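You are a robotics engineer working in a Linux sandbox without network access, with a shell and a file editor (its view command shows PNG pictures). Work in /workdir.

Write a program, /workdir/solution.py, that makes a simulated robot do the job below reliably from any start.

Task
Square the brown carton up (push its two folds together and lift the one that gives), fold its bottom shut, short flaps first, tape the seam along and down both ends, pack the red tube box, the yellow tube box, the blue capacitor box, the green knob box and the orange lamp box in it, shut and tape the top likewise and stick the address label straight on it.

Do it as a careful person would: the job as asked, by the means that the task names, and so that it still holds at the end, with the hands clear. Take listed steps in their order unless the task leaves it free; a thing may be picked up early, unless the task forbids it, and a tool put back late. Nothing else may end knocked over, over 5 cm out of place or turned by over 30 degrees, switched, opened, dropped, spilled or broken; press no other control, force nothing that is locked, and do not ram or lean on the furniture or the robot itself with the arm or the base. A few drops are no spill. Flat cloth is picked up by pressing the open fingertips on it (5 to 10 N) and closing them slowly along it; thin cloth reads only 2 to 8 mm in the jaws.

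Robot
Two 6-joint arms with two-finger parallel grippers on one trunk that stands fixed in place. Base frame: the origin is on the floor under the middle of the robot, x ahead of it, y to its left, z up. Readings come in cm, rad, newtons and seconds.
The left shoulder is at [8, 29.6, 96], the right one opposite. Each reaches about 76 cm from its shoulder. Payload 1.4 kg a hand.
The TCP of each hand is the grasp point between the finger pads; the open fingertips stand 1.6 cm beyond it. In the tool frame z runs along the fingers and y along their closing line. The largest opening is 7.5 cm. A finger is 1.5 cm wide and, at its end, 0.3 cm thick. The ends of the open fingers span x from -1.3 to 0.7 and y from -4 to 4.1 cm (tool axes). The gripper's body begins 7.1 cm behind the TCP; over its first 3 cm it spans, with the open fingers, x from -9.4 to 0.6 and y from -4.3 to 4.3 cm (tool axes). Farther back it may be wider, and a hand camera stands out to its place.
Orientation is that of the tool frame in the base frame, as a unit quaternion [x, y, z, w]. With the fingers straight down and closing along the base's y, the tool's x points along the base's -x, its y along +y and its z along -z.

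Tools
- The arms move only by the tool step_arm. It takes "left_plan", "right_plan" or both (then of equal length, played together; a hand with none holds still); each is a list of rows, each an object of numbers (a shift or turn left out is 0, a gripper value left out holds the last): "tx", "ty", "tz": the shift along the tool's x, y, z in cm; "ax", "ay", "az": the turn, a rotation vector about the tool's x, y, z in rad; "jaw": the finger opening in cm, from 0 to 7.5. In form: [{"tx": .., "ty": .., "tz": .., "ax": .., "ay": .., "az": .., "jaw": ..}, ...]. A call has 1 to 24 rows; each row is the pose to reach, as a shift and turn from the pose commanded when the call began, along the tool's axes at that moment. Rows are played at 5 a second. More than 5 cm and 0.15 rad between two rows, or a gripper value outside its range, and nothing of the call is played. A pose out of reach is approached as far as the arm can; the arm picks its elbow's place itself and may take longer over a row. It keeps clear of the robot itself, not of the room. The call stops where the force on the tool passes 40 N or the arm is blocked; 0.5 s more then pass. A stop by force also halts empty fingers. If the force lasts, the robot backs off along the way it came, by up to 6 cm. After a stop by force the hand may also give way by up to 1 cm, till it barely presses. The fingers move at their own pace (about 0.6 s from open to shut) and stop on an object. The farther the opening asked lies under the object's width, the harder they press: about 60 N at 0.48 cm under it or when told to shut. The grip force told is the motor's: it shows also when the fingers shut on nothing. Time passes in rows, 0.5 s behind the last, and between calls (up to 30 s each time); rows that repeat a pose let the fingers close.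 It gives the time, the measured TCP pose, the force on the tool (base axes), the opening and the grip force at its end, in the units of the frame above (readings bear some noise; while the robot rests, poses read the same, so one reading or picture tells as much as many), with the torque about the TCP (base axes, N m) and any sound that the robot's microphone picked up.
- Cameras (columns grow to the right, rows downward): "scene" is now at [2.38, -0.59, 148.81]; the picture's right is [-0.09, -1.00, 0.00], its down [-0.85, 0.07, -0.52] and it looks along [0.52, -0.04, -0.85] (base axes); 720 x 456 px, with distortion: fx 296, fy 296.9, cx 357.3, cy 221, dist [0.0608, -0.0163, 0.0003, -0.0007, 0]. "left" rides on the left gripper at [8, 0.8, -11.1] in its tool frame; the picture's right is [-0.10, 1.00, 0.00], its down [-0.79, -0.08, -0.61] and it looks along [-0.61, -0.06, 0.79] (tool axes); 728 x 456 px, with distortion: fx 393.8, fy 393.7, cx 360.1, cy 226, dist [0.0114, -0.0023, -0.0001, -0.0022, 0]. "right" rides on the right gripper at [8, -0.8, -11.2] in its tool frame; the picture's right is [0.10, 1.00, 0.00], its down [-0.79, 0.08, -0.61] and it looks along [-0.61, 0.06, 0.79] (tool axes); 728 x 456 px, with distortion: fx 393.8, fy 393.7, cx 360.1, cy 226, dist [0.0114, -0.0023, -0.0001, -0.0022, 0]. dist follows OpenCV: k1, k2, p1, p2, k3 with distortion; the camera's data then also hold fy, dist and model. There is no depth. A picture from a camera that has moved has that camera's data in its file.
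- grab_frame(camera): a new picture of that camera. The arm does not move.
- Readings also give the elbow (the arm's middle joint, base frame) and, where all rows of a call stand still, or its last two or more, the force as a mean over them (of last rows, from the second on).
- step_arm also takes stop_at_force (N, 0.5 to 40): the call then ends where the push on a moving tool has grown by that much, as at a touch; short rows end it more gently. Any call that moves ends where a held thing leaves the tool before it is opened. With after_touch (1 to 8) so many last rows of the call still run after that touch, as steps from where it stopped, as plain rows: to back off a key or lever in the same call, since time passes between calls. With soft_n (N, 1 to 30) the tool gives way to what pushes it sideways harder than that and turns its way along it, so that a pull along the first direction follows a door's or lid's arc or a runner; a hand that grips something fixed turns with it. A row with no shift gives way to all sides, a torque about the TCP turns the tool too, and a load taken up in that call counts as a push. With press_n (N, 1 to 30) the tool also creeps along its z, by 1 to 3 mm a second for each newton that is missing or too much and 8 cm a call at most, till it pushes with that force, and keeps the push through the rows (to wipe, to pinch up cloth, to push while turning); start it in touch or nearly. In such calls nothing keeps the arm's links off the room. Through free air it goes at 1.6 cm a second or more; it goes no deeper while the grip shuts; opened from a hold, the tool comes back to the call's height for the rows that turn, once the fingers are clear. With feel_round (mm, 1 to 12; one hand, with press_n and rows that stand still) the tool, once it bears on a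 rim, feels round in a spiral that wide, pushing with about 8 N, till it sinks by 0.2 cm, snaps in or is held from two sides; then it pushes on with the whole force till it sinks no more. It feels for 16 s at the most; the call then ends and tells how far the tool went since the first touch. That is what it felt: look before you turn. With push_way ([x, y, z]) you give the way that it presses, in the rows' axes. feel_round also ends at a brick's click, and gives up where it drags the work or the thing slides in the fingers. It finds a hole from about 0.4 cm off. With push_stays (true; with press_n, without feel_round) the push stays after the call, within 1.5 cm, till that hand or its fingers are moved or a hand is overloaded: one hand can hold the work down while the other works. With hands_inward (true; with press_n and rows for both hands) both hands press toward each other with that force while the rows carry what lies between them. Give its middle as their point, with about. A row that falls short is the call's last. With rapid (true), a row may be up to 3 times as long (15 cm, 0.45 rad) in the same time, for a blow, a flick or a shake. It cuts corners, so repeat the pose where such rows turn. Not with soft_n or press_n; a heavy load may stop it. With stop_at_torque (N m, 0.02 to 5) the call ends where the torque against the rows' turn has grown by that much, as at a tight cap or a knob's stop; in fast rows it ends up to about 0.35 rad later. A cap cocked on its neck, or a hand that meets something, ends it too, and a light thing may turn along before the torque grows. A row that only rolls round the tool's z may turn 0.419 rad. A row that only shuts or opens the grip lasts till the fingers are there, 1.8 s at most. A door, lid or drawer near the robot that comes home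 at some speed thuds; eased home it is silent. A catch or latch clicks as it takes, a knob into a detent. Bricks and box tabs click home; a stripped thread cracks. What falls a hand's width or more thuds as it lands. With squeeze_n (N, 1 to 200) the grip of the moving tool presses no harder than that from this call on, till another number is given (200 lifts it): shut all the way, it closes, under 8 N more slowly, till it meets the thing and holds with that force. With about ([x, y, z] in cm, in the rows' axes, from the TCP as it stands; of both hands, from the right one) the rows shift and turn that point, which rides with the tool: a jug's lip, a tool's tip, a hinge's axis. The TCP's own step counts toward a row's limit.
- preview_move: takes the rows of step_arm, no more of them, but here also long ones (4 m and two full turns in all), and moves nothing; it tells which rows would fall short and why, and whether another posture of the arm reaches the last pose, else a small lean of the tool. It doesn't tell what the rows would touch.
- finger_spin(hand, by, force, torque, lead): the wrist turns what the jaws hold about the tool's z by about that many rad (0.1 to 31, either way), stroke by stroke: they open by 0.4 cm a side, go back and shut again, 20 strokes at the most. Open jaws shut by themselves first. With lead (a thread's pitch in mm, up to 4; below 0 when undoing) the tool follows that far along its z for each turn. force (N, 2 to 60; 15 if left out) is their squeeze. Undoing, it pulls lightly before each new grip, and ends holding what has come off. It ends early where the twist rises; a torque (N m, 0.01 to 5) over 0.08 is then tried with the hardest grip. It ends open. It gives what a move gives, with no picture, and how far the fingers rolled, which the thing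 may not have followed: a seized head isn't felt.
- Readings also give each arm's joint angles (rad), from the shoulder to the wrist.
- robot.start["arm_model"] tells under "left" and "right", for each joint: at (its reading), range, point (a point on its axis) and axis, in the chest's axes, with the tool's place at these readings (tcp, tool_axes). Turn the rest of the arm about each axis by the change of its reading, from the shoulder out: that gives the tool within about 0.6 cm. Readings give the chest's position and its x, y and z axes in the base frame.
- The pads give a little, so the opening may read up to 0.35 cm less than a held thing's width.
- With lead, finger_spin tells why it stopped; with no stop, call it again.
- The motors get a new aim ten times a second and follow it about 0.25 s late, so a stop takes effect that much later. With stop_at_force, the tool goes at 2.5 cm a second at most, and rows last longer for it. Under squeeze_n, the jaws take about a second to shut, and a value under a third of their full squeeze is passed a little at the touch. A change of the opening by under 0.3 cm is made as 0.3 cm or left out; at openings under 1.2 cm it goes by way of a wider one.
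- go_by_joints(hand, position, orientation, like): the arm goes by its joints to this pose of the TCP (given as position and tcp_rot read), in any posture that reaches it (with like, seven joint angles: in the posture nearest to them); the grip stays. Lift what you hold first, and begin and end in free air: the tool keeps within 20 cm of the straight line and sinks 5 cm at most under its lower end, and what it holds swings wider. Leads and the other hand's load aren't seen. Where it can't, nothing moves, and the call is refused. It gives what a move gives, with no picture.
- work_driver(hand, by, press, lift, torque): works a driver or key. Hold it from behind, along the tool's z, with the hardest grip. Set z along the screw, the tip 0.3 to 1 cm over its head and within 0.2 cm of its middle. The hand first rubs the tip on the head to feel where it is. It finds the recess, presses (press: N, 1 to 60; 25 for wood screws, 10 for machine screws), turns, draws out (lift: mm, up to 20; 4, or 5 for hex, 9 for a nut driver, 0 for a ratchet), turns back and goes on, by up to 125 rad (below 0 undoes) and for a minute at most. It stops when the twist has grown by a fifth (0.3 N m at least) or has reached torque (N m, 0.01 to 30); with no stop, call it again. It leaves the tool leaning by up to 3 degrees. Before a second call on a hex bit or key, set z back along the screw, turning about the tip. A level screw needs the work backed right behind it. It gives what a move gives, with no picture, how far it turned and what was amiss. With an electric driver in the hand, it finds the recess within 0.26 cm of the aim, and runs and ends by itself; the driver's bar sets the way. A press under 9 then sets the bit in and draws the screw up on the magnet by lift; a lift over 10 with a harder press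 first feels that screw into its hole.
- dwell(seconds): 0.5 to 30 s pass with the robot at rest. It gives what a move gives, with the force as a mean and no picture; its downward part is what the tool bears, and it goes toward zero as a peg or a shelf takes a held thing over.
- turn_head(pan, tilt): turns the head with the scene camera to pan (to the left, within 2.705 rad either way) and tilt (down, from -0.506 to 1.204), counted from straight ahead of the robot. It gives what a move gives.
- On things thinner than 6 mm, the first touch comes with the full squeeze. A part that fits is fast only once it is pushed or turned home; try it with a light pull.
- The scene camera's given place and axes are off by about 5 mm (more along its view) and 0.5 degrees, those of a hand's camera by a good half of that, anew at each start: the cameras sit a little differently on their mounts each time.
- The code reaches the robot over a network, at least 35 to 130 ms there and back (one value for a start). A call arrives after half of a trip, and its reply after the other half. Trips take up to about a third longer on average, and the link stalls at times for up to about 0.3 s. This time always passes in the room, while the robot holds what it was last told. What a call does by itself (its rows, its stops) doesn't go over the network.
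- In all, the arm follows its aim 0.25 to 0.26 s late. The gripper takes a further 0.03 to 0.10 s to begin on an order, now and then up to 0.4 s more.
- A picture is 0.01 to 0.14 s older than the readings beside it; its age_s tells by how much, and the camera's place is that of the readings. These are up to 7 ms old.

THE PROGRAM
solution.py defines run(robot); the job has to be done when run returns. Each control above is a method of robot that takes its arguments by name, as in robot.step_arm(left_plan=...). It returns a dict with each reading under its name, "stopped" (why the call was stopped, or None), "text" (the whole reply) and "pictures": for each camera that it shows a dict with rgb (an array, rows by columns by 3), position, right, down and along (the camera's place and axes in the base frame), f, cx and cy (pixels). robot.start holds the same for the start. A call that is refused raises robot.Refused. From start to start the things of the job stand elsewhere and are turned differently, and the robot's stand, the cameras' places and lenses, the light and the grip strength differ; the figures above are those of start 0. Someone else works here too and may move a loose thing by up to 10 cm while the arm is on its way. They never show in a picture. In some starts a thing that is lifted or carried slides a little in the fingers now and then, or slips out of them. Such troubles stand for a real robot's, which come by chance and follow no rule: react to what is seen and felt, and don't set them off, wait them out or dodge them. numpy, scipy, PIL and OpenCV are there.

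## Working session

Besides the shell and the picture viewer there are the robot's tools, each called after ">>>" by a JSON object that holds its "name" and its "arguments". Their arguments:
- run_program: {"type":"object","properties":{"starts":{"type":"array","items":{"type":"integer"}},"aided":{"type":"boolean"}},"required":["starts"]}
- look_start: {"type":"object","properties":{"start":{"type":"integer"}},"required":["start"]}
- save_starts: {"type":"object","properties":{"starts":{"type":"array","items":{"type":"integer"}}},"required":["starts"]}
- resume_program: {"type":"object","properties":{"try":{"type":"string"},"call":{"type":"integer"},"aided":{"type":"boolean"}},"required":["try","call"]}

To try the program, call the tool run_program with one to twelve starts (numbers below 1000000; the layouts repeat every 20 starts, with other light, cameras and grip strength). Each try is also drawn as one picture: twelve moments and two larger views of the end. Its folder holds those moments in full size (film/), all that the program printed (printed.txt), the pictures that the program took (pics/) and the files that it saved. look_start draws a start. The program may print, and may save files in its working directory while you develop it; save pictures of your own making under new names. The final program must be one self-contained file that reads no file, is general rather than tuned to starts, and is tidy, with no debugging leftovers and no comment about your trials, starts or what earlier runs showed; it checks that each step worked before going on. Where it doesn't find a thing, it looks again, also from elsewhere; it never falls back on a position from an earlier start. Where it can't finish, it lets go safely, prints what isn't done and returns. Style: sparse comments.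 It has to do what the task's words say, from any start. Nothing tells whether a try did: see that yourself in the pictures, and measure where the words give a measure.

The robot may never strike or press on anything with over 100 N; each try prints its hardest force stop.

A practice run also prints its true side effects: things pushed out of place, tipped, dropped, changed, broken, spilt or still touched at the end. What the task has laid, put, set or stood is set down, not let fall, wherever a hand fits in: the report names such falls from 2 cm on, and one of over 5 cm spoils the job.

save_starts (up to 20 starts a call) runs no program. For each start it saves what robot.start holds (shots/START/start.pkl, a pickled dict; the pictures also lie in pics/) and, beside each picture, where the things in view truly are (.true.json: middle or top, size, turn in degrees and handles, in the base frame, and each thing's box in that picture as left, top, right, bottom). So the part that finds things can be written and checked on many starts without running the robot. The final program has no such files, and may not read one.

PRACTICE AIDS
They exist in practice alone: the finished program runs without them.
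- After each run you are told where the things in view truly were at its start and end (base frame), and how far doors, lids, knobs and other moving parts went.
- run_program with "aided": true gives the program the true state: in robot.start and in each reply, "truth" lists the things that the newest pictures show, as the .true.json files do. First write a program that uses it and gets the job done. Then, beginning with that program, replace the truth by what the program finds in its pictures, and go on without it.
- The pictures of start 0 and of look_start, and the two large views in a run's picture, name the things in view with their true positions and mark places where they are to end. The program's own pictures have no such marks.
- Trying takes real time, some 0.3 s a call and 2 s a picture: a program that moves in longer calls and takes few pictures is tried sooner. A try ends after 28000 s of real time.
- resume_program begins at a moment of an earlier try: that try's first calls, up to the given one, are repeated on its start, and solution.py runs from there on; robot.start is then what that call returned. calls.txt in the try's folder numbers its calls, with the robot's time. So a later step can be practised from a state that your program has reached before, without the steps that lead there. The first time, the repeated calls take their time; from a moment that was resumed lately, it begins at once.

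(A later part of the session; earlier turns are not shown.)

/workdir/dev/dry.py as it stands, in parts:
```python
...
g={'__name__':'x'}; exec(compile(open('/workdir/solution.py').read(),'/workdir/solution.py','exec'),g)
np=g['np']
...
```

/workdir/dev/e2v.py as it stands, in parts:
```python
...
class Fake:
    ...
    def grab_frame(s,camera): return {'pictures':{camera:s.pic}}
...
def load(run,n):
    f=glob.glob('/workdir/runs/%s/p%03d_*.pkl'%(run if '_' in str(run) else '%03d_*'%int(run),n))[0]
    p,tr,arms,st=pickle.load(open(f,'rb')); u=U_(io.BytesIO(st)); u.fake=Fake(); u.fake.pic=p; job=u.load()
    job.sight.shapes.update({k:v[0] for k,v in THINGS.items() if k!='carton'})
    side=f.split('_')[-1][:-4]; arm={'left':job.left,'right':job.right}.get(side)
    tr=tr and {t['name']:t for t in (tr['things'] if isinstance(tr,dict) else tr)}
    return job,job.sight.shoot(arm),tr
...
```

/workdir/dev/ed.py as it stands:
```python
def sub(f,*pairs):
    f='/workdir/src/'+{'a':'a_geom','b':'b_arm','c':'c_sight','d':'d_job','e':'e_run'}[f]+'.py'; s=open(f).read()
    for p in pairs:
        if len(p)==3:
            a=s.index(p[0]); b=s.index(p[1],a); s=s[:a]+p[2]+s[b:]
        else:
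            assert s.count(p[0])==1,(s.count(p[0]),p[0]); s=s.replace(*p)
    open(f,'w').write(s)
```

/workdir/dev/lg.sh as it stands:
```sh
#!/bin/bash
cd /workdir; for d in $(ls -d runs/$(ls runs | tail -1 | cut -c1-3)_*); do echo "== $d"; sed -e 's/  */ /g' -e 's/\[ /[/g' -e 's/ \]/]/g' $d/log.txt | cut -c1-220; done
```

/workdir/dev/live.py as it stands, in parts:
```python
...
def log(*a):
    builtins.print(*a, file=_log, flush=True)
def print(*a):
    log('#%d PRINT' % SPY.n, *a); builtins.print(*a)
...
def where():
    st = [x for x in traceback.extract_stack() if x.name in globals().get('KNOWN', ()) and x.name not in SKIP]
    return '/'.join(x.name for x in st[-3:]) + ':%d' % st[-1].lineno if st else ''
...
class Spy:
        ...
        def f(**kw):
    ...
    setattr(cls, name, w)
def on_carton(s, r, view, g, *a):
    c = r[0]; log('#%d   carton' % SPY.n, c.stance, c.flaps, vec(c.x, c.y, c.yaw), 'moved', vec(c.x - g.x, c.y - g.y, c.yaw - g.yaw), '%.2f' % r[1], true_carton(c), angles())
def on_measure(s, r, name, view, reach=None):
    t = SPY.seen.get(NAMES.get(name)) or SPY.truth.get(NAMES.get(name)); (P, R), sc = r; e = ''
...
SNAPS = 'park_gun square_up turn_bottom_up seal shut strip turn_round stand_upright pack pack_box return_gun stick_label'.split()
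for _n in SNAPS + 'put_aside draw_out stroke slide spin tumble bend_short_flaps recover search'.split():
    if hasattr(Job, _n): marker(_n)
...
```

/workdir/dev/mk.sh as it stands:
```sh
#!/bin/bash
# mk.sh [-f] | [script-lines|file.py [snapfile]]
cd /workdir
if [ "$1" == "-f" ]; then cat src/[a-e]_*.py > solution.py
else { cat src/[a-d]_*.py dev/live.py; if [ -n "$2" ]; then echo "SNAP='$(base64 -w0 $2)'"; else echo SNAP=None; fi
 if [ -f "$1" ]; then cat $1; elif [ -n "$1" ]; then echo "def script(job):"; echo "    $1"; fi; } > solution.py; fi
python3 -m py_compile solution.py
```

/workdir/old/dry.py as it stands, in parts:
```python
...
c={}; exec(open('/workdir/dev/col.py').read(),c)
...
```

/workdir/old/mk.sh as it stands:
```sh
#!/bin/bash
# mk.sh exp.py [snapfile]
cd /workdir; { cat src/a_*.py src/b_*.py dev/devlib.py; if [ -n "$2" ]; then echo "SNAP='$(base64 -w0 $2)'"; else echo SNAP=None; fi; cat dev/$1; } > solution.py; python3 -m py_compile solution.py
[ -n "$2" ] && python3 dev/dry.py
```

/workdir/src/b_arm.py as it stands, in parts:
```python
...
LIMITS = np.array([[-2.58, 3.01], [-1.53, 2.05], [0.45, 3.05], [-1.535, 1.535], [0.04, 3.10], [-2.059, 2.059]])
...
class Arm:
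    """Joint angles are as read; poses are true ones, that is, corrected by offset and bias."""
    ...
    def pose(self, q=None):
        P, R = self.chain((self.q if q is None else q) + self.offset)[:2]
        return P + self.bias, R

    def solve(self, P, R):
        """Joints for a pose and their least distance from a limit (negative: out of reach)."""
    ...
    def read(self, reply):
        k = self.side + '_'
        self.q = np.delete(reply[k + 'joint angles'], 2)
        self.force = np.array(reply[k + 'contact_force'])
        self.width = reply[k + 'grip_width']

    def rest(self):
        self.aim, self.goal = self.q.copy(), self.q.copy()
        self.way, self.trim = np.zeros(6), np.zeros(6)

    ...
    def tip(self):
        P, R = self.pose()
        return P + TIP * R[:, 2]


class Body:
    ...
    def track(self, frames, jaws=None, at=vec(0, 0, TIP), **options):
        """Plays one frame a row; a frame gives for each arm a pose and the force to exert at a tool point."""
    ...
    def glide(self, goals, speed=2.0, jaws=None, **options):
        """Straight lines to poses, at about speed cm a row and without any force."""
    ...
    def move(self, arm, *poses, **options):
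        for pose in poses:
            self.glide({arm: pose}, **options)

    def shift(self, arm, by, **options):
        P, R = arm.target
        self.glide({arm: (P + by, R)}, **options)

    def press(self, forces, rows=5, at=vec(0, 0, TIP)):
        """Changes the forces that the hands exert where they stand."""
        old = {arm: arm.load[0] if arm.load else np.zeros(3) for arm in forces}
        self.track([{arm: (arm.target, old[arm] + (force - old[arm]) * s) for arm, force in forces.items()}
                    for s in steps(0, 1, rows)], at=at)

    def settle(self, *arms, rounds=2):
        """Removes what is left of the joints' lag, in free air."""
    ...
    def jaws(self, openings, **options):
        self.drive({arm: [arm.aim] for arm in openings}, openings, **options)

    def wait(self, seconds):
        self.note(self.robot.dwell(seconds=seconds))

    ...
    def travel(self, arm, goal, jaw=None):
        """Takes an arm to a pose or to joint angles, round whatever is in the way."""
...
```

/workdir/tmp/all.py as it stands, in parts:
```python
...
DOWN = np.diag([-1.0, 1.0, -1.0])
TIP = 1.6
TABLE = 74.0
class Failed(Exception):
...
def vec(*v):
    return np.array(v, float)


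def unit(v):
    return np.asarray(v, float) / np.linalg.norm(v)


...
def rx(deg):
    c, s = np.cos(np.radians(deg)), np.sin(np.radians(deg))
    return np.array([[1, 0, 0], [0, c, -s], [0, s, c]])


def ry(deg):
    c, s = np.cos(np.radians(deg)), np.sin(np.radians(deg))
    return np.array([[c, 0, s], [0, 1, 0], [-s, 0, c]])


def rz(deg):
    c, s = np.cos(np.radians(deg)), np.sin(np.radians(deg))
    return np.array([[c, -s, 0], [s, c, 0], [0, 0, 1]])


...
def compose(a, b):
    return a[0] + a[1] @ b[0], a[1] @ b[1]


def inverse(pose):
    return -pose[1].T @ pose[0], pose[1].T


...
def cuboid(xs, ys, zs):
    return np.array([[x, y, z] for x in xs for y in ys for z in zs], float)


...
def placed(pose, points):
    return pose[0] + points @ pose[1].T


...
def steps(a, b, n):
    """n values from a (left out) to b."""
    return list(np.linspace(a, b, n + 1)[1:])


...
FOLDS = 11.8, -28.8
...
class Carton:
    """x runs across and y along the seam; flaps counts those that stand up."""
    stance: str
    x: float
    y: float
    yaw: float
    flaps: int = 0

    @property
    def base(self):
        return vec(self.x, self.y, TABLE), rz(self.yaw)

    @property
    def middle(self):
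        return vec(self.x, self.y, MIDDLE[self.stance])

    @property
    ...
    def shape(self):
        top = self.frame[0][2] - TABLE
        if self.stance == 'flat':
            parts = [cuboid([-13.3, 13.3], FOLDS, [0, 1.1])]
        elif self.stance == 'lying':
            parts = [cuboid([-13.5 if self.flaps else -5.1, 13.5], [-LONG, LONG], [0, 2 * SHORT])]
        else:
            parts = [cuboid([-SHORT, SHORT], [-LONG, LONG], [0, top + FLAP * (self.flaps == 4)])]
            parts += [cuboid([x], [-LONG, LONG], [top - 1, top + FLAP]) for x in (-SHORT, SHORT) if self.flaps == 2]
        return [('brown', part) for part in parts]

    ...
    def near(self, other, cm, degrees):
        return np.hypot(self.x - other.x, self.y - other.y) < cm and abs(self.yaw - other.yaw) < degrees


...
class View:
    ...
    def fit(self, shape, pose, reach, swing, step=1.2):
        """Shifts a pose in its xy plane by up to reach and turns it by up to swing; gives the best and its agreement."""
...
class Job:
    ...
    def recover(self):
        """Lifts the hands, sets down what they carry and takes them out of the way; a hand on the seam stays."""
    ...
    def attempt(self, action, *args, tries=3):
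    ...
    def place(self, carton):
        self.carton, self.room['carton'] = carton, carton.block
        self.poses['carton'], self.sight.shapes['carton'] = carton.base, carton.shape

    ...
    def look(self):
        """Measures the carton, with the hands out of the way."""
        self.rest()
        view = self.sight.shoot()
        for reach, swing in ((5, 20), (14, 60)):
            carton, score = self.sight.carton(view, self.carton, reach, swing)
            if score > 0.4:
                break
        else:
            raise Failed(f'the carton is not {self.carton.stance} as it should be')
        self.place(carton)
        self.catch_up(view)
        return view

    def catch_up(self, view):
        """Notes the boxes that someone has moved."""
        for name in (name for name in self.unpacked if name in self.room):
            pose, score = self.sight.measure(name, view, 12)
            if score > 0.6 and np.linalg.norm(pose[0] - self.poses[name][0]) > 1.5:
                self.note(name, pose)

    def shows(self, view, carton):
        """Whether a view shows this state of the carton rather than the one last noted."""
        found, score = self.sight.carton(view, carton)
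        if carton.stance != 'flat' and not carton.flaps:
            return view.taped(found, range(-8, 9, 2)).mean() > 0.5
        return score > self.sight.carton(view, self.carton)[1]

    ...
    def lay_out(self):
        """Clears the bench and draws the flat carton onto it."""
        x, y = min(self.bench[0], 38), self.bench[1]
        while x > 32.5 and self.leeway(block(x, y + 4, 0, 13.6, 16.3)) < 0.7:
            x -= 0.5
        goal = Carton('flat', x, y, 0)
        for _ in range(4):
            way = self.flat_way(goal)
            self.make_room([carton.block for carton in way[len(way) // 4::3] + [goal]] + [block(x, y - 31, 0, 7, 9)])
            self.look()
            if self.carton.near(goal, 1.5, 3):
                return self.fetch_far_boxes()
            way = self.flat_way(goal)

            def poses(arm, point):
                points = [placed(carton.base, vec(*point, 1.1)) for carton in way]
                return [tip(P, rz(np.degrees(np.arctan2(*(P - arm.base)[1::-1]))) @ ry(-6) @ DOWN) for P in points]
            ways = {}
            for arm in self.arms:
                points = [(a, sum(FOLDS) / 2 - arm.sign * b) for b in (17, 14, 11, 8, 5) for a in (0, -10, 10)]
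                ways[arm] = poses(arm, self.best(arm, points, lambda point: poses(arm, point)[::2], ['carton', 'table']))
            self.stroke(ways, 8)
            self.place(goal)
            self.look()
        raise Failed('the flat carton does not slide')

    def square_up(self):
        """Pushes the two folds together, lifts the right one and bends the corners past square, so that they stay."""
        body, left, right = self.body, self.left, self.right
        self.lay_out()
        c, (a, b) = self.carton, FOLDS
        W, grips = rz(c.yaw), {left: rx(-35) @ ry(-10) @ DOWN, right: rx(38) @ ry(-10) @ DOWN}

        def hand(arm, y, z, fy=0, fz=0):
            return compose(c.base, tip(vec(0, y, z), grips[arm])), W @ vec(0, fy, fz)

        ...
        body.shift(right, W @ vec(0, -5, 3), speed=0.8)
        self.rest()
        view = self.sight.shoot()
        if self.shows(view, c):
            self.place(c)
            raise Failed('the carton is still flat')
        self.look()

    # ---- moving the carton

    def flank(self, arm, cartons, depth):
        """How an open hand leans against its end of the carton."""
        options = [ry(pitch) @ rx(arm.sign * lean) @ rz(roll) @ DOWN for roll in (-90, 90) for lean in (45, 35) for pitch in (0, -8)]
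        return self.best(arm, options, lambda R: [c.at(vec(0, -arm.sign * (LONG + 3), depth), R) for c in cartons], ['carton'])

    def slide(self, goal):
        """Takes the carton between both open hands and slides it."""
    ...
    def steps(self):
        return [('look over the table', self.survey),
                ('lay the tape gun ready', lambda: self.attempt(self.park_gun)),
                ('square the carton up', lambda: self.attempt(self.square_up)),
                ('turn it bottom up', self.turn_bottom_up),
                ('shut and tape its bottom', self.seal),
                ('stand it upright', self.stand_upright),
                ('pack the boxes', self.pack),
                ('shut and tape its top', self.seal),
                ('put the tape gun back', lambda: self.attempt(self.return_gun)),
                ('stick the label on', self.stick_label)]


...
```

```bash
cd /workdir; dev/lg.sh
```

```text
== runs/070_start0
#180 carton flat 0 [38.7 -0.3 -2.6] moved [-0.1 0.1 0.1] 0.82 
--- h0 1.0 left 35
#188 down L [12.51, 0.2] R [-27.75, 0.59] tilt 15.1 d 40.25 f [1. 7.] [1. 4.] th [2.0]
#190 closed L [12.45, 0.22] R [-27.3, 0.46] tilt 14.4 d 39.75 f [6. 8.] [-12. 8.] th [2.0]
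#192 9N L [12.35, 0.24] R [-26.27, 0.64] tilt 17.6 d 38.62 f [10. 8.] [-5. 2.] th [2.0]
#194 lift2 L [12.35, 0.24] R [-26.22, 2.84] tilt 21.8 d 38.65 f [10. 8.] [-5. -4.] th [2.0]
#196 full L [12.35, 0.22] R [-26.12, 3.07] tilt 22.4 d 38.57 f [13. 10.] [-9. -5.] th [2.0]
#198 lift5 L [12.36, 0.21] R [-25.85, 6.04] tilt 27.0 d 38.65 f [13. 9.] [-9. -4.] th [2.0]
#204 carton flat 0 [38.7 -0. -2.3] moved [0. 0.3 0.3] 0.82 
--- h0 0.75 left 35
#212 down L [12.91, 0.2] R [-27.76, 1.0] tilt 11.3 d 40.67 f [0. 10.] [1. 4.] th [2.0]
#214 closed L [12.69, 0.18] R [-26.22, 0.75] tilt 11.4 d 38.91 f [1. 7.] [-7. 4.] th [2.0]
#216 9N L [12.64, 0.24] R [-26.11, 0.88] tilt 13.4 d 38.75 f [6. 7.] [-7. 3.] th [2.0]
#218 lift2 L [12.61, 0.26] R [-26.05, 3.36] tilt 17.8 d 38.79 f [6. 7.] [-6. -5.] th [2.0]
#220 full L [12.58, 0.28] R [-25.83, 3.82] tilt 18.3 d 38.59 f [8. 7.] [-9. -2.] th [2.0]
#222 lift5 L [12.59, 0.28] R [-25.6, 6.51] tilt 22.6 d 38.70 f [7. 8.] [-10. -3.] th [2.0]
#228 carton flat 0 [38.9 0.4 -2.1] moved [0.1 0.4 0.2] 0.82 
--- h0 0.5 left 35
#236 down L [12.65, 0.15] R [-27.32, 0.93] tilt 7.8 d 39.98 f [3. 11.] [-1. 3.] th [2.0]
#238 closed L [12.51, 0.21] R [-26.22, 0.77] tilt 8.5 d 38.73 f [8. 11.] [-10. 5.] th [2.0]
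#240 9N L [12.45, 0.24] R [-26.17, 0.83] tilt 9.7 d 38.62 f [12. 12.] [-7. 2.] th [2.0]
#242 lift2 L [12.46, 0.21] R [-26.08, 3.4] tilt 13.9 d 38.68 f [13. 11.] [-6. -4.] th [2.0]
#244 full L [12.42, 0.26] R [-25.88, 3.6] tilt 14.4 d 38.45 f [14. 12.] [-9. -4.] th [2.0]
#246 lift5 L [12.43, 0.23] R [-25.63, 6.4] tilt 18.6 d 38.57 f [14. 12.] [-10. -3.] th [2.0]
#252 carton flat 0 [39. 0.9 -1.8] moved [0.1 0.4 0.3] 0.82 
--- h0 0.3 left 35
#260 down L [12.67, 0.16] R [-27.34, 1.04] tilt 5.1 d 40.02 f [1. 9.] [0. 2.] th [2.0]
#262 closed L [12.55, 0.22] R [-26.09, 0.82] tilt 5.5 d 38.65 f [7. 9.] [-9. 3.] th [2.0]
#264 9N L [12.52, 0.24] R [-26.01, 0.95] tilt 6.9 d 38.54 f [11. 10.] [-7. -4.] th [2.0]
#266 lift2 L [12.52, 0.24] R [-25.94, 3.38] tilt 11.1 d 38.59 f [11. 9.] [-7. -5.] th [2.0]
#268 full L [12.43, 0.25] R [-25.82, 3.5] tilt 11.5 d 38.39 f [13. 11.] [-10. -3.] th [2.0]
#270 lift5 L [12.51, 0.22] R [-25.56, 6.47] tilt 15.7 d 38.59 f [14. 10.] [-10. -3.] th [2.0]
#276 carton flat 0 [38.9 1.3 -1.3] moved [-0.1 0.4 0.5] 0.81 
--- h0 1.0 left 22
#283 down L [12.85, 0.09] R [-28.35, 0.76] tilt 13.3 d 41.21 f [2. 10.] [-0. 3.] th [2.0]
#285 closed L [12.73, 0.15] R [-27.88, 0.4] tilt 11.6 d 40.61 f [2. 10.] [-10. 8.] th [2.0]
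#287 9N L [12.65, 0.18] R [-25.94, 0.85] tilt 17.8 d 38.61 f [7. 9.] [-6. 2.] th [2.0]
#289 lift2 L [12.65, 0.18] R [-25.91, 3.32] tilt 22.2 d 38.70 f [7. 9.] [-5. -4.] th [2.0]
#291 full L [12.61, 0.2] R [-25.79, 3.63] tilt 22.7 d 38.55 f [10. 10.] [-8. -3.] th [2.0]
#293 lift5 L [12.61, 0.2] R [-25.5, 6.38] tilt 27.5 d 38.62 f [10. 11.] [-8. -3.] th [2.0]
#296 PRINT Done.
END #296 t=568 real 200
```

```bash
cd /workdir; cat > dev/x4.py <<'E'
def script(job):
    body, left, right = job.body, job.left, job.right
    a, b = FOLDS
    job.look(); c = job.carton; W = rz(c.yaw)
    def th(tag, cam='scene'):
        SPY.grab_frame(camera=cam); l, r = (placed(inverse(c.base), x.tip) for x in (left, right))
        ts = [(x['now'] if 'back' not in n else 180 - x['now']) for n, x in SPY.seen.items() if 'now' in x and n.endswith('wall')]
        G = W.T @ right.pose()[1]; P, R = right.target; f = SPY.seen.get('brown carton')
        log('#%d' % SPY.n, tag, 'L', l[1:].round(2).tolist(), 'R', r.round(2).tolist(), 'e', (right.tip - P - TIP * R[:, 2]), 'tilt %.0f' % np.degrees(np.arcsin(G[2, 1])), 'd %.2f' % np.linalg.norm(l - r), 'f', left.force.round()[1:], right.force.round()[1:], 'th', ts[:1], f and f['centre'])
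        return ts[0] if ts else 0
    def L(y, z, fy=0, fz=0):
        return compose(c.base, tip(vec(0, y, z), rx(-35) @ ry(-10) @ DOWN)), W @ vec(0, fy, fz)
    def R(y, z, fy=0, fz=0, t=T0, s=1.4):
        G = rx(t) @ ry(-5) @ DOWN
        return compose(c.base, (vec(0, y, z) - G @ vec(0, 0.3 + 0.2 * s, TIP - s), G)), W @ vec(0, fy, fz)
    body.travel(left, L(a + 0.9, 4)[0], jaw=0)
    body.travel(right, R(b - 0.7, 5.4)[0], jaw=0)
    body.settle(left, right)
    body.track([{left: L(a + 0.9, h), right: R(b - 0.7, h + 1.3)} for h in steps(4, 0.2, 6)])
    body.press({left: -6 * Z, right: -2 * Z}, 4); th('down')
    ly, low = placed(inverse(c.base), left.tip)[1:]
    z = right.tip[2] - TABLE + 1.4 + 0.1
    y = ly - 0.25 - a + b
    body.track([{left: L(ly, low, -4 * s, -6), right: R(b - 0.7 + (y - b + 0.7) * s, z, 7 * s, s - 1)} for s in steps(0, 1, 8)]); th('closed')
    body.track([{right: R(y, z + h, 7, 0.5, T0 - 1.5 * h)} for h in steps(0, 2, 5)]); th('lift2')
    for F in (10, 13, 16, 19, 22):
        body.press({left: W @ vec(0, 2 - F, -7), right: W @ vec(0, F, 0)}, 3)
        if th('F%d' % F) > 4: break
    else: return
    def arc(angle, fy=0, fz=0, out=0):
        t = np.radians(angle)
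        return R(y + (16.6 + out) * (1 - np.cos(t)) - out, z + (16.6 + out) * np.sin(t) - 0.6, fy, fz, np.interp(angle, [9, 90, 135], [T0 - 3, -35, -45]), np.interp(angle, [10, 50], [1.4, 2.2]))
    def frame(angle):
        t = np.radians(angle); fy, fz = unit(vec(24 + 16.6 * np.cos(t), -16.6 * np.sin(t))) * np.interp(angle, [9, 30], [F, 6])
        return {left: L(ly, low, -0.8 * fy, -4), right: arc(angle, fy, fz)}
    for a0, a1 in ((9, 25), (25, 55), (55, 88)):
        body.track([frame(x) for x in steps(a0, a1, 12)]); th('arc%d' % a1)
    body.press({left: W @ vec(0, -2, -4), right: W @ vec(0, 4, -10)}); th('pressed')
    body.press({left: 0 * Z})
    job.place(Carton('lying', c.x, c.y, c.yaw, 4))
    body.move(left, L(a + 4, 4)[0], speed=0.7)
    body.move(left, L(a + 10, 16)[0])
    job.rest(left); th('alone')
    for a0, a1 in ((88, 112), (112, 138)):
        body.track([{right: arc(x, np.interp(x, [88, 112], [4, 0]), -np.interp(x, [88, 112, 138], [10, 8, 6]))} for x in steps(a0, a1, 11)]); th('arc%d' % a1)
    body.wait(10)
    for a0, a1 in ((138, 105), (105, 70)):
        body.track([{right: arc(x, 0, -np.interp(x, [85, 138], [0, 4]), np.interp(x, [70, 95], [2, 0]))} for x in steps(a0, a1, 12)]); th('back%d' % a1)
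    body.shift(right, W @ vec(0, -3, 4), speed=0.8)
    job.look(); th('end')
T0 = 6
E
dev/mk.sh dev/x4.py tmp/snap.pkl
```

```text
(no output)
```

>>> {"name": "resume_program", "arguments": {"try": "068_start0", "call": 179, "aided": true}}

```text
start 0: the program ran to its end; ended at 435 s after 34 calls; force stops 0; side effects: order carton right is still touched; picture: runs/071_start0/film.png
truly, at the start (base frame, cm): brown carton middle [46.7, -2.5, 74.2], turned -66.0 degrees; red tube box middle [38.9, 17.9, 76.0], turned -174.0 degrees; brown carton inside top [42.7, -4.2, 82.8], turned -66.0 degrees; yellow tube box middle [38.3, 37.1, 76.0], turned 0.0 degrees; blue capacitor box middle [66.4, 3.7, 75.5], turned -73.0 degrees; green knob box middle [52.2, 28.8, 75.6], turned -81.0 degrees; orange lamp box middle [32.9, -35.0, 75.5], turned -4.0 degrees; address label middle [66.3, 22.7, 81.5], turned -113.0 degrees; brown carton left wall middle [45.3, 0.8, 74.9], turned to 2.0 degrees (shut 90.0, open 0.0); brown carton left bottom flap middle [37.1, -2.9, 74.9], turned to 0.0 degrees (shut 90.0, open 0.0); brown carton left top flap middle [53.6, 4.4, 74.9], turned to 0.0 degrees (shut 90.0, open 0.0); red tape gun middle [53.4, -43.3, 76.9], turned 10.0 degrees; brown carton right bottom flap middle [46.7, -24.8, 74.5], turned to -0.0 degrees (shut 90.0, open 0.0); brown carton back bottom flap middle [45.0, -21.8, 75.2], turned to 0.0 degrees (shut 90.0, open 0.0); brown carton front bottom flap middle [38.1, -6.2, 74.2], turned to 0.0 degrees (shut 90.0, open 0.0); brown carton front top flap middle [55.3, 1.3, 74.2], turned to 0.0 degrees (shut 90.0, open 0.0)
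truly, at the end (base frame, cm): red tube box middle [36.5, 41.6, 76.0], turned -92.0 degrees; yellow tube box middle [59.1, 41.7, 76.0], turned -91.0 degrees; blue capacitor box middle [66.4, 3.7, 75.5], turned -73.0 degrees; green knob box middle [57.7, 31.8, 75.6], turned -135.0 degrees; orange lamp box middle [34.0, -47.6, 75.5], turned -1.0 degrees; address label middle [66.3, 22.7, 81.5], turned -113.0 degrees; brown carton right wall middle [38.3, -12.8, 82.8], turned to 85.7 degrees (shut 90.0, open 0.0); brown carton back wall middle [38.9, -1.2, 91.5], turned to 94.3 degrees (shut 90.0, open 0.0); brown carton right bottom flap middle [29.3, -12.3, 82.8], turned to -0.0 degrees (shut 90.0, open 0.0); brown carton back top flap middle [48.3, -1.8, 91.5], turned to 0.0 degrees (shut 90.0, open 0.0); brown carton back bottom flap middle [29.6, -0.7, 91.5], turned to 0.0 degrees (shut 90.0, open 0.0); brown carton front bottom flap middle [29.6, 0.5, 74.2], turned to 0.0 degrees (shut 90.0, open 0.0); brown carton left wall middle [39.6, 11.6, 82.9], turned to 85.7 degrees (shut 90.0, open 0.0); brown carton left top flap middle [48.6, 11.1, 82.9], turned to 0.0 degrees (shut 90.0, open 0.0); brown carton left bottom flap middle [30.7, 12.1, 82.9], turned to 0.0 degrees (shut 90.0, open 0.0); red tape gun middle [44.8, -53.9, 76.9], turned 56.0 degrees
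truly, parts that move: brown carton left wall turns from 90 (shut) to 0 (open) degrees: 2 at the start, 2 to 86.6 on the way, 85.7 at the end; brown carton left bottom flap turns from 90 (shut) to 0 (open) degrees: 0 at the start, 0 to 0 on the way, 0 at the end; brown carton left top flap turns from 90 (shut) to 0 (open) degrees: 0 at the start, 0 to 0 on the way, 0 at the end; brown carton right bottom flap turns from 90 (shut) to 0 (open) degrees: -0 at the start, -0 to -0 on the way, -0 at the end; brown carton back bottom flap turns from 90 (shut) to 0 (open) degrees: 0 at the start, 0 to 0 on the way, 0 at the end; brown carton front bottom flap turns from 90 (shut) to 0 (open) degrees: 0 at the start, 0 to 0 on the way, 0 at the end; brown carton front top flap turns from 90 (shut) to 0 (open) degrees: 0 at the start, 0 to 0 on the way, 0 at the end; brown carton back wall turns from 90 (shut) to 0 (open) degrees: 178 at the start, 93.3 to 178 on the way, 94.3 at the end
Stopped: the right hand cannot reach [38. -9. 91.]
```

```bash
cd /workdir; dev/lg.sh
```

```text
== runs/071_start0
#180 carton flat 0 [38.7 -0.3 -2.6] moved [-0.1 0.1 0.1] 0.82 
#187 down L [12.59, 0.17] R [-0.12, -29.81, -0.09] e [-0.2 0.1 -0.1] tilt 7 d 42.40 f [3. 7.] [-2. 8.] th [2.0] None
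#189 closed L [12.53, 0.16] R [-0.02, -28.45, -0.07] e [-0.1 0.2 -0.] tilt 7 d 40.98 f [7. 10.] [-9. 6.] th [2.0] None
#191 lift2 L [12.53, 0.16] R [0.45, -28.42, 1.99] e [0.3 0.3 0.] tilt 4 d 40.99 f [6. 11.] [-8. -4.] th [2.0] None
#193 F10 L [12.47, 0.2] R [0.42, -28.37, 2.11] e [0.3 0.4 0.1] tilt 4 d 40.89 f [10. 10.] [-11. -4.] th [2.0] None
#195 F13 L [12.42, 0.21] R [0.36, -28.27, 2.12] e [0.3 0.5 0.1] tilt 4 d 40.73 f [13. 10.] [-13. -3.] th [2.0] None
#197 F16 L [12.39, 0.23] R [0.44, -28.18, 2.16] e [0.3 0.6 0.2] tilt 5 d 40.62 f [15. 9.] [-15. -3.] th [2.7] None
#199 F19 L [12.29, 0.26] R [0.42, -28.0, 2.2] e [0.3 0.8 0.2] tilt 5 d 40.34 f [18. 9.] [-16. -3.] th [9.3] None
#201 arc25 L [12.46, 0.21] R [0.59, -27.24, 6.18] e [0.5 0.2 -0.] tilt -3 d 40.16 f [9. 8.] [-10. -2.] th [23.3] [38.9, 0.2, 74.2]
#203 arc55 L [12.48, 0.19] R [0.43, -22.77, 12.79] e [0.2 -0.2 0.2] tilt -19 d 37.44 f [6. 8.] [-9. 3.] th [51.1] [39.0, 0.1, 74.2]
#205 arc88 L [12.48, 0.25] R [0.51, -13.63, 16.74] e [0.3 0.4 0.8] tilt -30 d 30.88 f [5. 6.] [-9. 6.] th [86.7] None
#207 pressed L [12.54, 0.14] R [0.56, -13.66, 16.73] e [0.4 0.4 0.7] tilt -30 d 31.02 f [4. 7.] [-6. 14.] th [86.5] None
#212 alone L [30.53, 45.54] R [0.51, -13.65, 16.69] e [0.3 0.4 0.7] tilt -31 d 52.90 f [3. 5.] [-6. 13.] th [85.7] None
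#212 PRINT Stopped: the right hand cannot reach [38. -9. 91.]
script:1843 | joints:199
#213 pic scene bbf=0 btf=0 bw=94 fbf=0 lbf=0 ltf=0 lw=86 rbf=-0
END #213 t=435 real 64
```

```bash
cd /workdir; cat > tmp/g1.py <<'E'
exec(open('/workdir/dev/e2v.py').read())
r=Arm('right')
for x,y in ((39,1.5),(33,-1),(33,-5)):
  print(x,y)
  for ang in (60,90,112,138):
    t=np.radians(ang); o=''
    for tilt in (-25,-35):
      for lean in (5,15,25,35):
        G=rx(tilt)@ry(-lean)@DOWN; s=2.2
        P=vec(x,y-28.3+16.6*(1-np.cos(t)),74.8+16.6*np.sin(t))-G@vec(0,1.4,TIP-s)
        q,room=r.solve(P,G); o+=' %4.0f/%d'%(np.degrees(room),np.argmin(np.minimum(q-LIMITS[:,0],LIMITS[:,1]-q))+1)
      o+=' |'
    print(' ',ang,o)
E
python3 tmp/g1.py
```

```text
39 1.5
  60    20/4   32/4   46/4   51/5 |   12/4   25/4   39/4   42/5 |
  90     3/4   16/4   29/4   43/4 |   -8/4    5/4   19/4   34/4 |
  112    -9/4    7/4   21/4   35/4 |  -32/4   -9/4    8/4   23/4 |
  138   -26/4   -4/4   15/4   30/4 |  -45/4  -29/4   -7/4   14/4 |
33 -1
  60    26/4   36/4   47/4   41/3 |   19/4   30/4   41/4   41/5 |
  90    12/4   21/4   31/4   43/4 |    3/4   12/4   22/4   34/4 |
  112     6/4   15/4   25/4   36/4 |   -6/4    4/4   14/4   24/4 |
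  138     2/4   13/4   23/4   34/4 |  -15/4   -3/4    8/4   20/4 |
33 -5
  60    30/4   41/4   45/3   35/3 |   25/4   36/4   46/5   38/3 |
  90    16/4   26/4   37/4   48/5 |    9/4   18/4   29/4   40/5 |
  112    11/4   21/4   31/4   42/4 |    2/4   11/4   21/4   32/4 |
  138    11/4   20/4   30/4   41/4 |   -2/4    7/4   18/4   29/4 |
```

```bash
cd /workdir; cat > tmp/e.py <<'E'
exec(open('dev/ed.py').read())
sub('c',('''flaps counts those that stand up."""''','''flaps counts those that stand up; angle is that of the flat one's corners."""'''),
("    flaps: int = 0\n","    flaps: int = 0\n    angle: float = 2\n"),
("""            parts = [cuboid([-13.3, 13.3], FOLDS, [0, 1.1])]
""","""            wall = cuboid([-13.3, 13.3], vec(-1, 1) * (FOLDS[0] + self.angle / 200), [0, 0.5])
            parts = [np.vstack([wall, wall - 17 * rx(-self.angle) @ Y])]
"""))
sub('d',("""        for reach, swing in ((5, 20), (14, 60)):
""","""            if score > 0.4:""","""        guesses = [self.carton]
        if self.carton.stance == 'flat' and self.carton.angle > 2:
            guesses = [replace(self.carton, angle=angle) for angle in range(3, 106, 4)]
        for reach, swing in ((5, 20), (14, 60), (26, 30)):
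            carton, score = max((self.sight.carton(view, guess, reach, swing) for guess in guesses), key=lambda fit: fit[1])
"""))
E
python3 tmp/e.py; cat > tmp/g2.py <<'E'
exec(open('/workdir/dev/e2v.py').read())
import time
for run,n in (('068_start3',189),('068_start0',379),('068_start0',244),('068_start11',-1),('068_start15',-1),('068_start18',-1),('064_start11',235),('064_start3',-2),('068_start0',179)):
    fs=sorted(glob.glob(f'/workdir/runs/{run}/p*_scene.pkl'))
    if n==-2: n=[int(f.split('/p')[-1][:3]) for f in fs if int(f.split('/p')[-1][:3])>185][0]
    if n<0: n=int(fs[n].split('/p')[-1][:3])
    job,v,tr=load(run,n); c=Carton('flat',job.carton.x,job.carton.y,job.carton.yaw); t0=time.time()
    for reach,swing in ((5,20),(14,60),(26,30)):
        fits=[job.sight.carton(v,replace(c,angle=a),reach,swing) for a in range(3,106,4)]
        b,s=max(fits,key=lambda f:f[1])
        print(run,n,reach,b.angle,vec(b.x,b.y,b.yaw),'%.2f'%s,'true',[x['now'] for k,x in tr.items() if k.endswith('wall')][:1],tr.get('brown carton',{}).get('centre'),'%.0fs'%(time.time()-t0))
        if s>0.4: break
    print('    ',' '.join('%.0f'%(100*f[1]) for f in fits))
E
python3 tmp/g2.py
```

```text
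068_start3 189 5 3 [42.54 -4.56 -0.49] 0.25 true [33.6] [38.7, 24.8, 74.2] 1s
068_start3 189 14 103 [33.   11.85 -7.83] 0.36 true [33.6] [38.7, 24.8, 74.2] 7s
068_start3 189 26 35 [38.75 24.6  -3.95] 0.70 true [33.6] [38.7, 24.8, 74.2] 16s
     35 39 37 34 37 34 40 63 70 58 49 36 35 38 34 36 33 15 35 35 25 28 24 35 32 36
068_start0 379 5 51 [39.29  2.7  -1.06] 0.86 true [130.0] [39.1, 2.6, 74.2] 1s
     29 31 27 30 29 35 41 40 32 40 46 62 86 75 54 41 38 38 35 32 31 30 29 29 30 28
068_start0 244 5 3 [40.09  3.69 -7.51] 0.41 true [] None 1s
     41 39 29 26 25 24 23 22 21 20 20 21 21 22 21 21 22 28 31 28 29 30 31 37 35 36
068_start11 294 5 19 [40.92  5.54  5.31] 0.36 true [157.1] [39.1, 9.0, 74.2] 1s
068_start11 294 14 23 [38.83  9.43  7.81] 0.77 true [157.1] [39.1, 9.0, 74.2] 6s
     46 52 54 59 70 77 70 58 53 45 37 31 34 33 28 31 30 31 28 26 29 31 31 32 31 31
068_start15 219 5 11 [34.58 -0.9   5.56] 0.28 true [] [32.4, 8.6, 74.2] 1s
068_start15 219 14 15 [31.86  8.87  8.14] 0.71 true [] [32.4, 8.6, 74.2] 6s
     52 63 69 71 58 51 52 52 50 39 32 32 33 33 34 34 31 32 34 27 33 33 33 33 33 33
068_start18 241 5 3 [42.28 -5.67 -0.17] 0.27 true [151.1] [38.8, 29.0, 74.2] 1s
068_start18 241 14 91 [31.76 15.38 -3.53] 0.37 true [151.1] [38.8, 29.0, 74.2] 6s
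068_start18 241 26 87 [31.68 15.37 -2.38] 0.40 true [151.1] [38.8, 29.0, 74.2] 15s
     35 29 28 33 36 33 35 35 38 33 38 37 37 38 37 37 33 32 30 30 31 40 37 30 27 33
064_start11 235 5 83 [42.5   0.32 -2.9 ] 0.72 true [99.5] None 1s
     33 34 33 33 31 29 26 27 26 27 27 34 34 34 26 35 37 40 48 65 72 66 62 61 60 59
064_start3 187 5 79 [42.22  1.86 -0.98] 0.78 true [101.1] [42.0, 1.8, 74.2] 1s
     38 31 30 33 31 30 29 26 27 27 33 33 35 36 37 36 40 42 51 78 77 66 61 62 61 62
068_start0 179 5 3 [38.71 -0.2  -3.03] 0.84 true [] [38.8, -0.4, 74.2] 1s
     84 65 47 45 43 41 40 39 39 45 50 51 40 38 38 37 37 36 36 35 35 32 30 30 30 20
```

```bash
cd /workdir; cat > tmp/e.py <<'E'
exec(open('dev/ed.py').read())
sub('d',("""        guesses = [self.carton]
""","""        self.place(carton)
        self.catch_up(view)""","""        guesses, fits = [self.carton], []
        if self.carton.stance == 'flat' and self.carton.angle > 2:
            guesses = [replace(self.carton, angle=angle) for angle in range(3, 106, 4)]
        for reach, swing in ((5, 20), (14, 60), (26, 30)):
            fits += [self.sight.carton(view, guess, reach, swing) for guess in guesses]
            carton, score = max(fits, key=lambda fit: fit[1])
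            if score > 0.5:
                break
        if score < 0.42:
            raise Failed(f'the carton is not {self.carton.stance} as it should be')
"""),
("""        goal = Carton('flat', x, y, 0)
""","""        goal = replace(self.carton, x=x, y=y, yaw=0)
"""),
("""            if self.carton.near(goal, 1.5, 3):
""","""            if self.carton.near(goal, *((1.5, 3) if self.carton.angle < 5 else (4, 10))):
"""),
("""    def square_up(self):
""","""    # ---- moving the carton""",'''    def push_folds(self, height, force):
        """Pushes the two folds together, lifts the right one and bends the corners past square, so that they stay."""
        body, left, right, c = self.body, self.left, self.right, self.carton
        (a, b), W, opening = FOLDS, rz(c.yaw), 2 * height - 0.6

        def stop(y, z, fy=0, fz=0):
            return compose(c.base, tip(vec(0, y, z), rx(-35) @ ry(-10) @ DOWN)), W @ vec(0, fy, fz)

        def corner(angle, fy=0, fz=0, dy=0, dz=0):
            """The upper finger at the right fold: first its edge, then its face, leaning over the corner."""
            tilt, lean, beyond = (np.interp(angle, [12, 45, 90, 135], v) for v in ([30, -8, -28, -33], [10, 15, 25, 33], [0, 1.5, 2.2, 2.2]))
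            G = rx(tilt) @ ry(-lean) @ DOWN
            point = vec(0, a - FOLDS[0] + b + 17 + dy, level + dz) - 17 * rx(-angle) @ Y
            return compose(c.base, (point - G @ vec(0, opening / 2 + 0.3 + 0.2 * beyond, TIP - beyond), G)), W @ vec(0, fy, fz)

        def both(angle, force, **shift):
            _, fy, fz = force * unit(24 * Y + 17 * rx(-angle) @ Y)
            return {left: stop(a, low, -0.8 * fy, -5), right: corner(angle, fy, fz, **shift)}

        def span():
            P, R = right.pose()
            return np.linalg.norm(left.tip - P - R @ vec(0, opening / 2, TIP))
        # The fold gives only to a push at the height of its crease: the lower fingertip on the table sets that.
        flat, level = c.angle < 6, height - 0.6
        angle = 2 if flat else c.angle
        body.travel(left, stop(a + 0.9, 4)[0], jaw=0)
        body.travel(right, corner(angle, dy=-0.7 if flat else -2, dz=3.8 * flat)[0], jaw=opening)
        body.jaws({right: opening})
        body.settle(left, right)
        body.track([{left: stop(a + 0.9, h + 0.2), right: corner(angle, dy=-0.7, dz=h * flat)} for h in steps(3.8, 0, 6)])
        body.press({left: -6 * Z, right: -2.5 * flat * Z}, 4)
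        _, a, low = placed(inverse(c.base), left.tip) - 0.25 * Y
        gap = a - FOLDS[0] + 0.7
        body.track([{left: stop(a + 0.25, low, -4 * s, -6), right: corner(angle, 6 * s * flat, -2.5 * flat, dy=gap * (s - 1))} for s in steps(0, 1, 8)])
        a += 0.25
        if flat:
            before = span()
            body.track([both(x, 8) for x in steps(2, 9, 5)] + [both(9, f) for f in steps(8, force, 6)]
                       + [both(x, np.interp(x, [14, 28], [force, 7])) for x in steps(9, 30, 14)])
            if span() > before - 0.6:
                body.track([both(x, 3) for x in steps(30, 3, 10)])
                body.glide({left: stop(a + 2, 3)[0], right: corner(2, dy=-2, dz=3)[0]}, speed=0.6)
                return print('Trying again: the fold does not give')
            angle = 30
        self.place(replace(c, angle=90))
        body.track([both(x, np.interp(x - angle, [0, 15], [7 if flat else 2, 6])) for x in steps(angle, 88, 3 + int(88 - angle) // 3)])
        body.press({left: W @ vec(0, -2, -4), right: W @ vec(0, 4, -10)})
        body.press({left: 0 * Z})
        body.move(left, stop(a + 4, 4)[0], speed=0.7)
        body.move(left, stop(a + 10, 16)[0])
        self.rest(left)
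        body.track([{right: corner(x, np.interp(x, [88, 112], [4, 0]), -np.interp(x, [88, 112, 138], [10, 8, 6]))} for x in steps(88, 138, 22)])
        body.wait(10)
        body.track([{right: corner(x, 0, -np.interp(x, [85, 138], [0, 4]), dz=np.interp(x, [65, 90], [2, 0]))} for x in steps(138, 65, 24)])
        body.shift(right, W @ vec(0, -3, 4), speed=0.8)

    def square_up(self):
        for height, force in ((0.95, 18), (1.1, 21), (0.85, 24), (1.2, 24), (1, 26)):
            self.attempt(self.lay_out)
            try:
                self.push_folds(height, force)
            except Failed as trouble:
                print(f'Trying again: {trouble}')
                self.recover()
            self.look()
            if self.carton.angle > 68:
                return self.place(replace(self.carton, stance='lying', flaps=4))
        raise Failed('the carton does not square up')

'''),
("lambda: self.attempt(self.square_up)","self.square_up"),
("""        if carton.stance != 'flat' and not carton.flaps:""","""        if not carton.flaps:"""))
s=open('dev/live.py').read().replace("c.stance, c.flaps,","c.stance, c.flaps if c.stance != 'flat' else c.angle,").replace("def on_carton(s, r, view, g, *a):\n","def on_carton(s, r, view, g, *a):\n    if g.stance == 'flat' and g.angle > 2 and r[1] < 0.66: return\n").replace("'put_aside draw_out","'push_folds put_aside draw_out")
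open('dev/live.py','w').write(s)
E
python3 tmp/e.py; cat > dev/x4.py <<'E'
def script(job):
    job.fetch_far_boxes = lambda: None
    old = Body.track
    def track(s, *a, **k):
        old(s, *a, **k); SPY.grab_frame(camera='scene'); c = JOB.carton
        ts = [(x['now'] if 'back' not in n else 180 - x['now']) for n, x in SPY.seen.items() if 'now' in x and n.endswith('wall')]
        P, R = s.right.target; f = SPY.seen.get('brown carton')
        log('#%d' % SPY.n, where().split(':')[-1], 'L', (s.left.tip - TABLE * Z)[1:].round(2).tolist(), 'R', (s.right.tip - TABLE * Z).round(2).tolist(), 'e', (s.right.tip - P - TIP * R[:, 2]), 'f', s.left.force.round()[1:], s.right.force.round()[1:], 'w %.2f' % s.right.width, 'th', ts[:1], f and f['centre'])
    Body.track = track
    job.square_up()
E
dev/mk.sh dev/x4.py tmp/snap.pkl
```

```text
(no output)
```

>>> {"name": "resume_program", "arguments": {"try": "068_start0", "call": 179, "aided": true}}

```text
start 0: the program ran to its end; ended at 390 s after 0 calls; force stops 0; side effects: none; picture: runs/072_start0/film.png
truly, at the start (base frame, cm): brown carton middle [46.7, -2.5, 74.2], turned -66.0 degrees; red tube box middle [38.9, 17.9, 76.0], turned -174.0 degrees; brown carton inside top [42.7, -4.2, 82.8], turned -66.0 degrees; yellow tube box middle [38.3, 37.1, 76.0], turned 0.0 degrees; blue capacitor box middle [66.4, 3.7, 75.5], turned -73.0 degrees; green knob box middle [52.2, 28.8, 75.6], turned -81.0 degrees; orange lamp box middle [32.9, -35.0, 75.5], turned -4.0 degrees; address label middle [66.3, 22.7, 81.5], turned -113.0 degrees; brown carton left wall middle [45.3, 0.8, 74.9], turned to 2.0 degrees (shut 90.0, open 0.0); brown carton left bottom flap middle [37.1, -2.9,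 74.9], turned to 0.0 degrees (shut 90.0, open 0.0); brown carton left top flap middle [53.6, 4.4, 74.9], turned to 0.0 degrees (shut 90.0, open 0.0); red tape gun middle [53.4, -43.3, 76.9], turned 10.0 degrees; brown carton right bottom flap middle [46.7, -24.8, 74.5], turned to -0.0 degrees (shut 90.0, open 0.0); brown carton back bottom flap middle [45.0, -21.8, 75.2], turned to 0.0 degrees (shut 90.0, open 0.0); brown carton front bottom flap middle [38.1, -6.2, 74.2], turned to 0.0 degrees (shut 90.0, open 0.0); brown carton front top flap middle [55.3, 1.3, 74.2], turned to 0.0 degrees (shut 90.0, open 0.0)
truly, at the end (base frame, cm): red tube box middle [36.5, 41.6, 76.0], turned -92.0 degrees; brown carton inside top [34.3, -0.1, 82.8], turned -93.0 degrees; yellow tube box middle [59.1, 41.7, 76.0], turned -91.0 degrees; blue capacitor box middle [66.4, 3.7, 75.5], turned -73.0 degrees; green knob box middle [57.7, 31.8, 75.6], turned -135.0 degrees; orange lamp box middle [34.0, -47.6, 75.5], turned -1.0 degrees; address label middle [66.3, 22.7, 81.5], turned -113.0 degrees
truly, parts that move: brown carton left wall turns from 90 (shut) to 0 (open) degrees: 2 at the start, 2 to 2 on the way, 2 at the end; brown carton left bottom flap turns from 90 (shut) to 0 (open) degrees: 0 at the start, 0 to 0 on the way, 0 at the end; brown carton left top flap turns from 90 (shut) to 0 (open) degrees: 0 at the start, 0 to 0 on the way, 0 at the end; brown carton right bottom flap turns from 90 (shut) to 0 (open) degrees: -0 at the start, -0 to -0 on the way, -0 at the end; brown carton back bottom flap turns from 90 (shut) to 0 (open) degrees: 0 at the start, 0 to 0 on the way, 0 at the end; brown carton front bottom flap turns from 90 (shut) to 0 (open) degrees: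 0 at the start, 0 to 0 on the way, 0 at the end; brown carton front top flap turns from 90 (shut) to 0 (open) degrees: 0 at the start, 0 to 0 on the way, 0 at the end
EXC
```

```bash
cd /workdir; dev/lg.sh
```

```text
== runs/072_start0
#179 t=390 square_up
Traceback (most recent call last):
 File "solution.py", line 1807, in run
 script(JOB)
 ~~~~~~^^^^^
 File "solution.py", line 1835, in script
 job.square_up()
 ~~~~~~~~~~~~~^^
 File "solution.py", line 1763, in w
 if before: before(self, *a)
 ~~~~~~^^^^^^^^^^
 File "solution.py", line 1791, in before
 if name in SNAPS: pickle.dump((SPY.n, SPY.truth, state()), open('snap_%03d_%s.pkl' % (SPY.n, name), 'wb'))
 ~~~~~^^
 File "solution.py", line 1747, in state
 f = io.BytesIO(); P_(f, 2).dump(JOB); return f.getvalue()
 ~~~~~~~~~~~~~^^^^^
AttributeError: Can't get local object 'script.<locals>.<lambda>'

END #179 t=390 real 0
```

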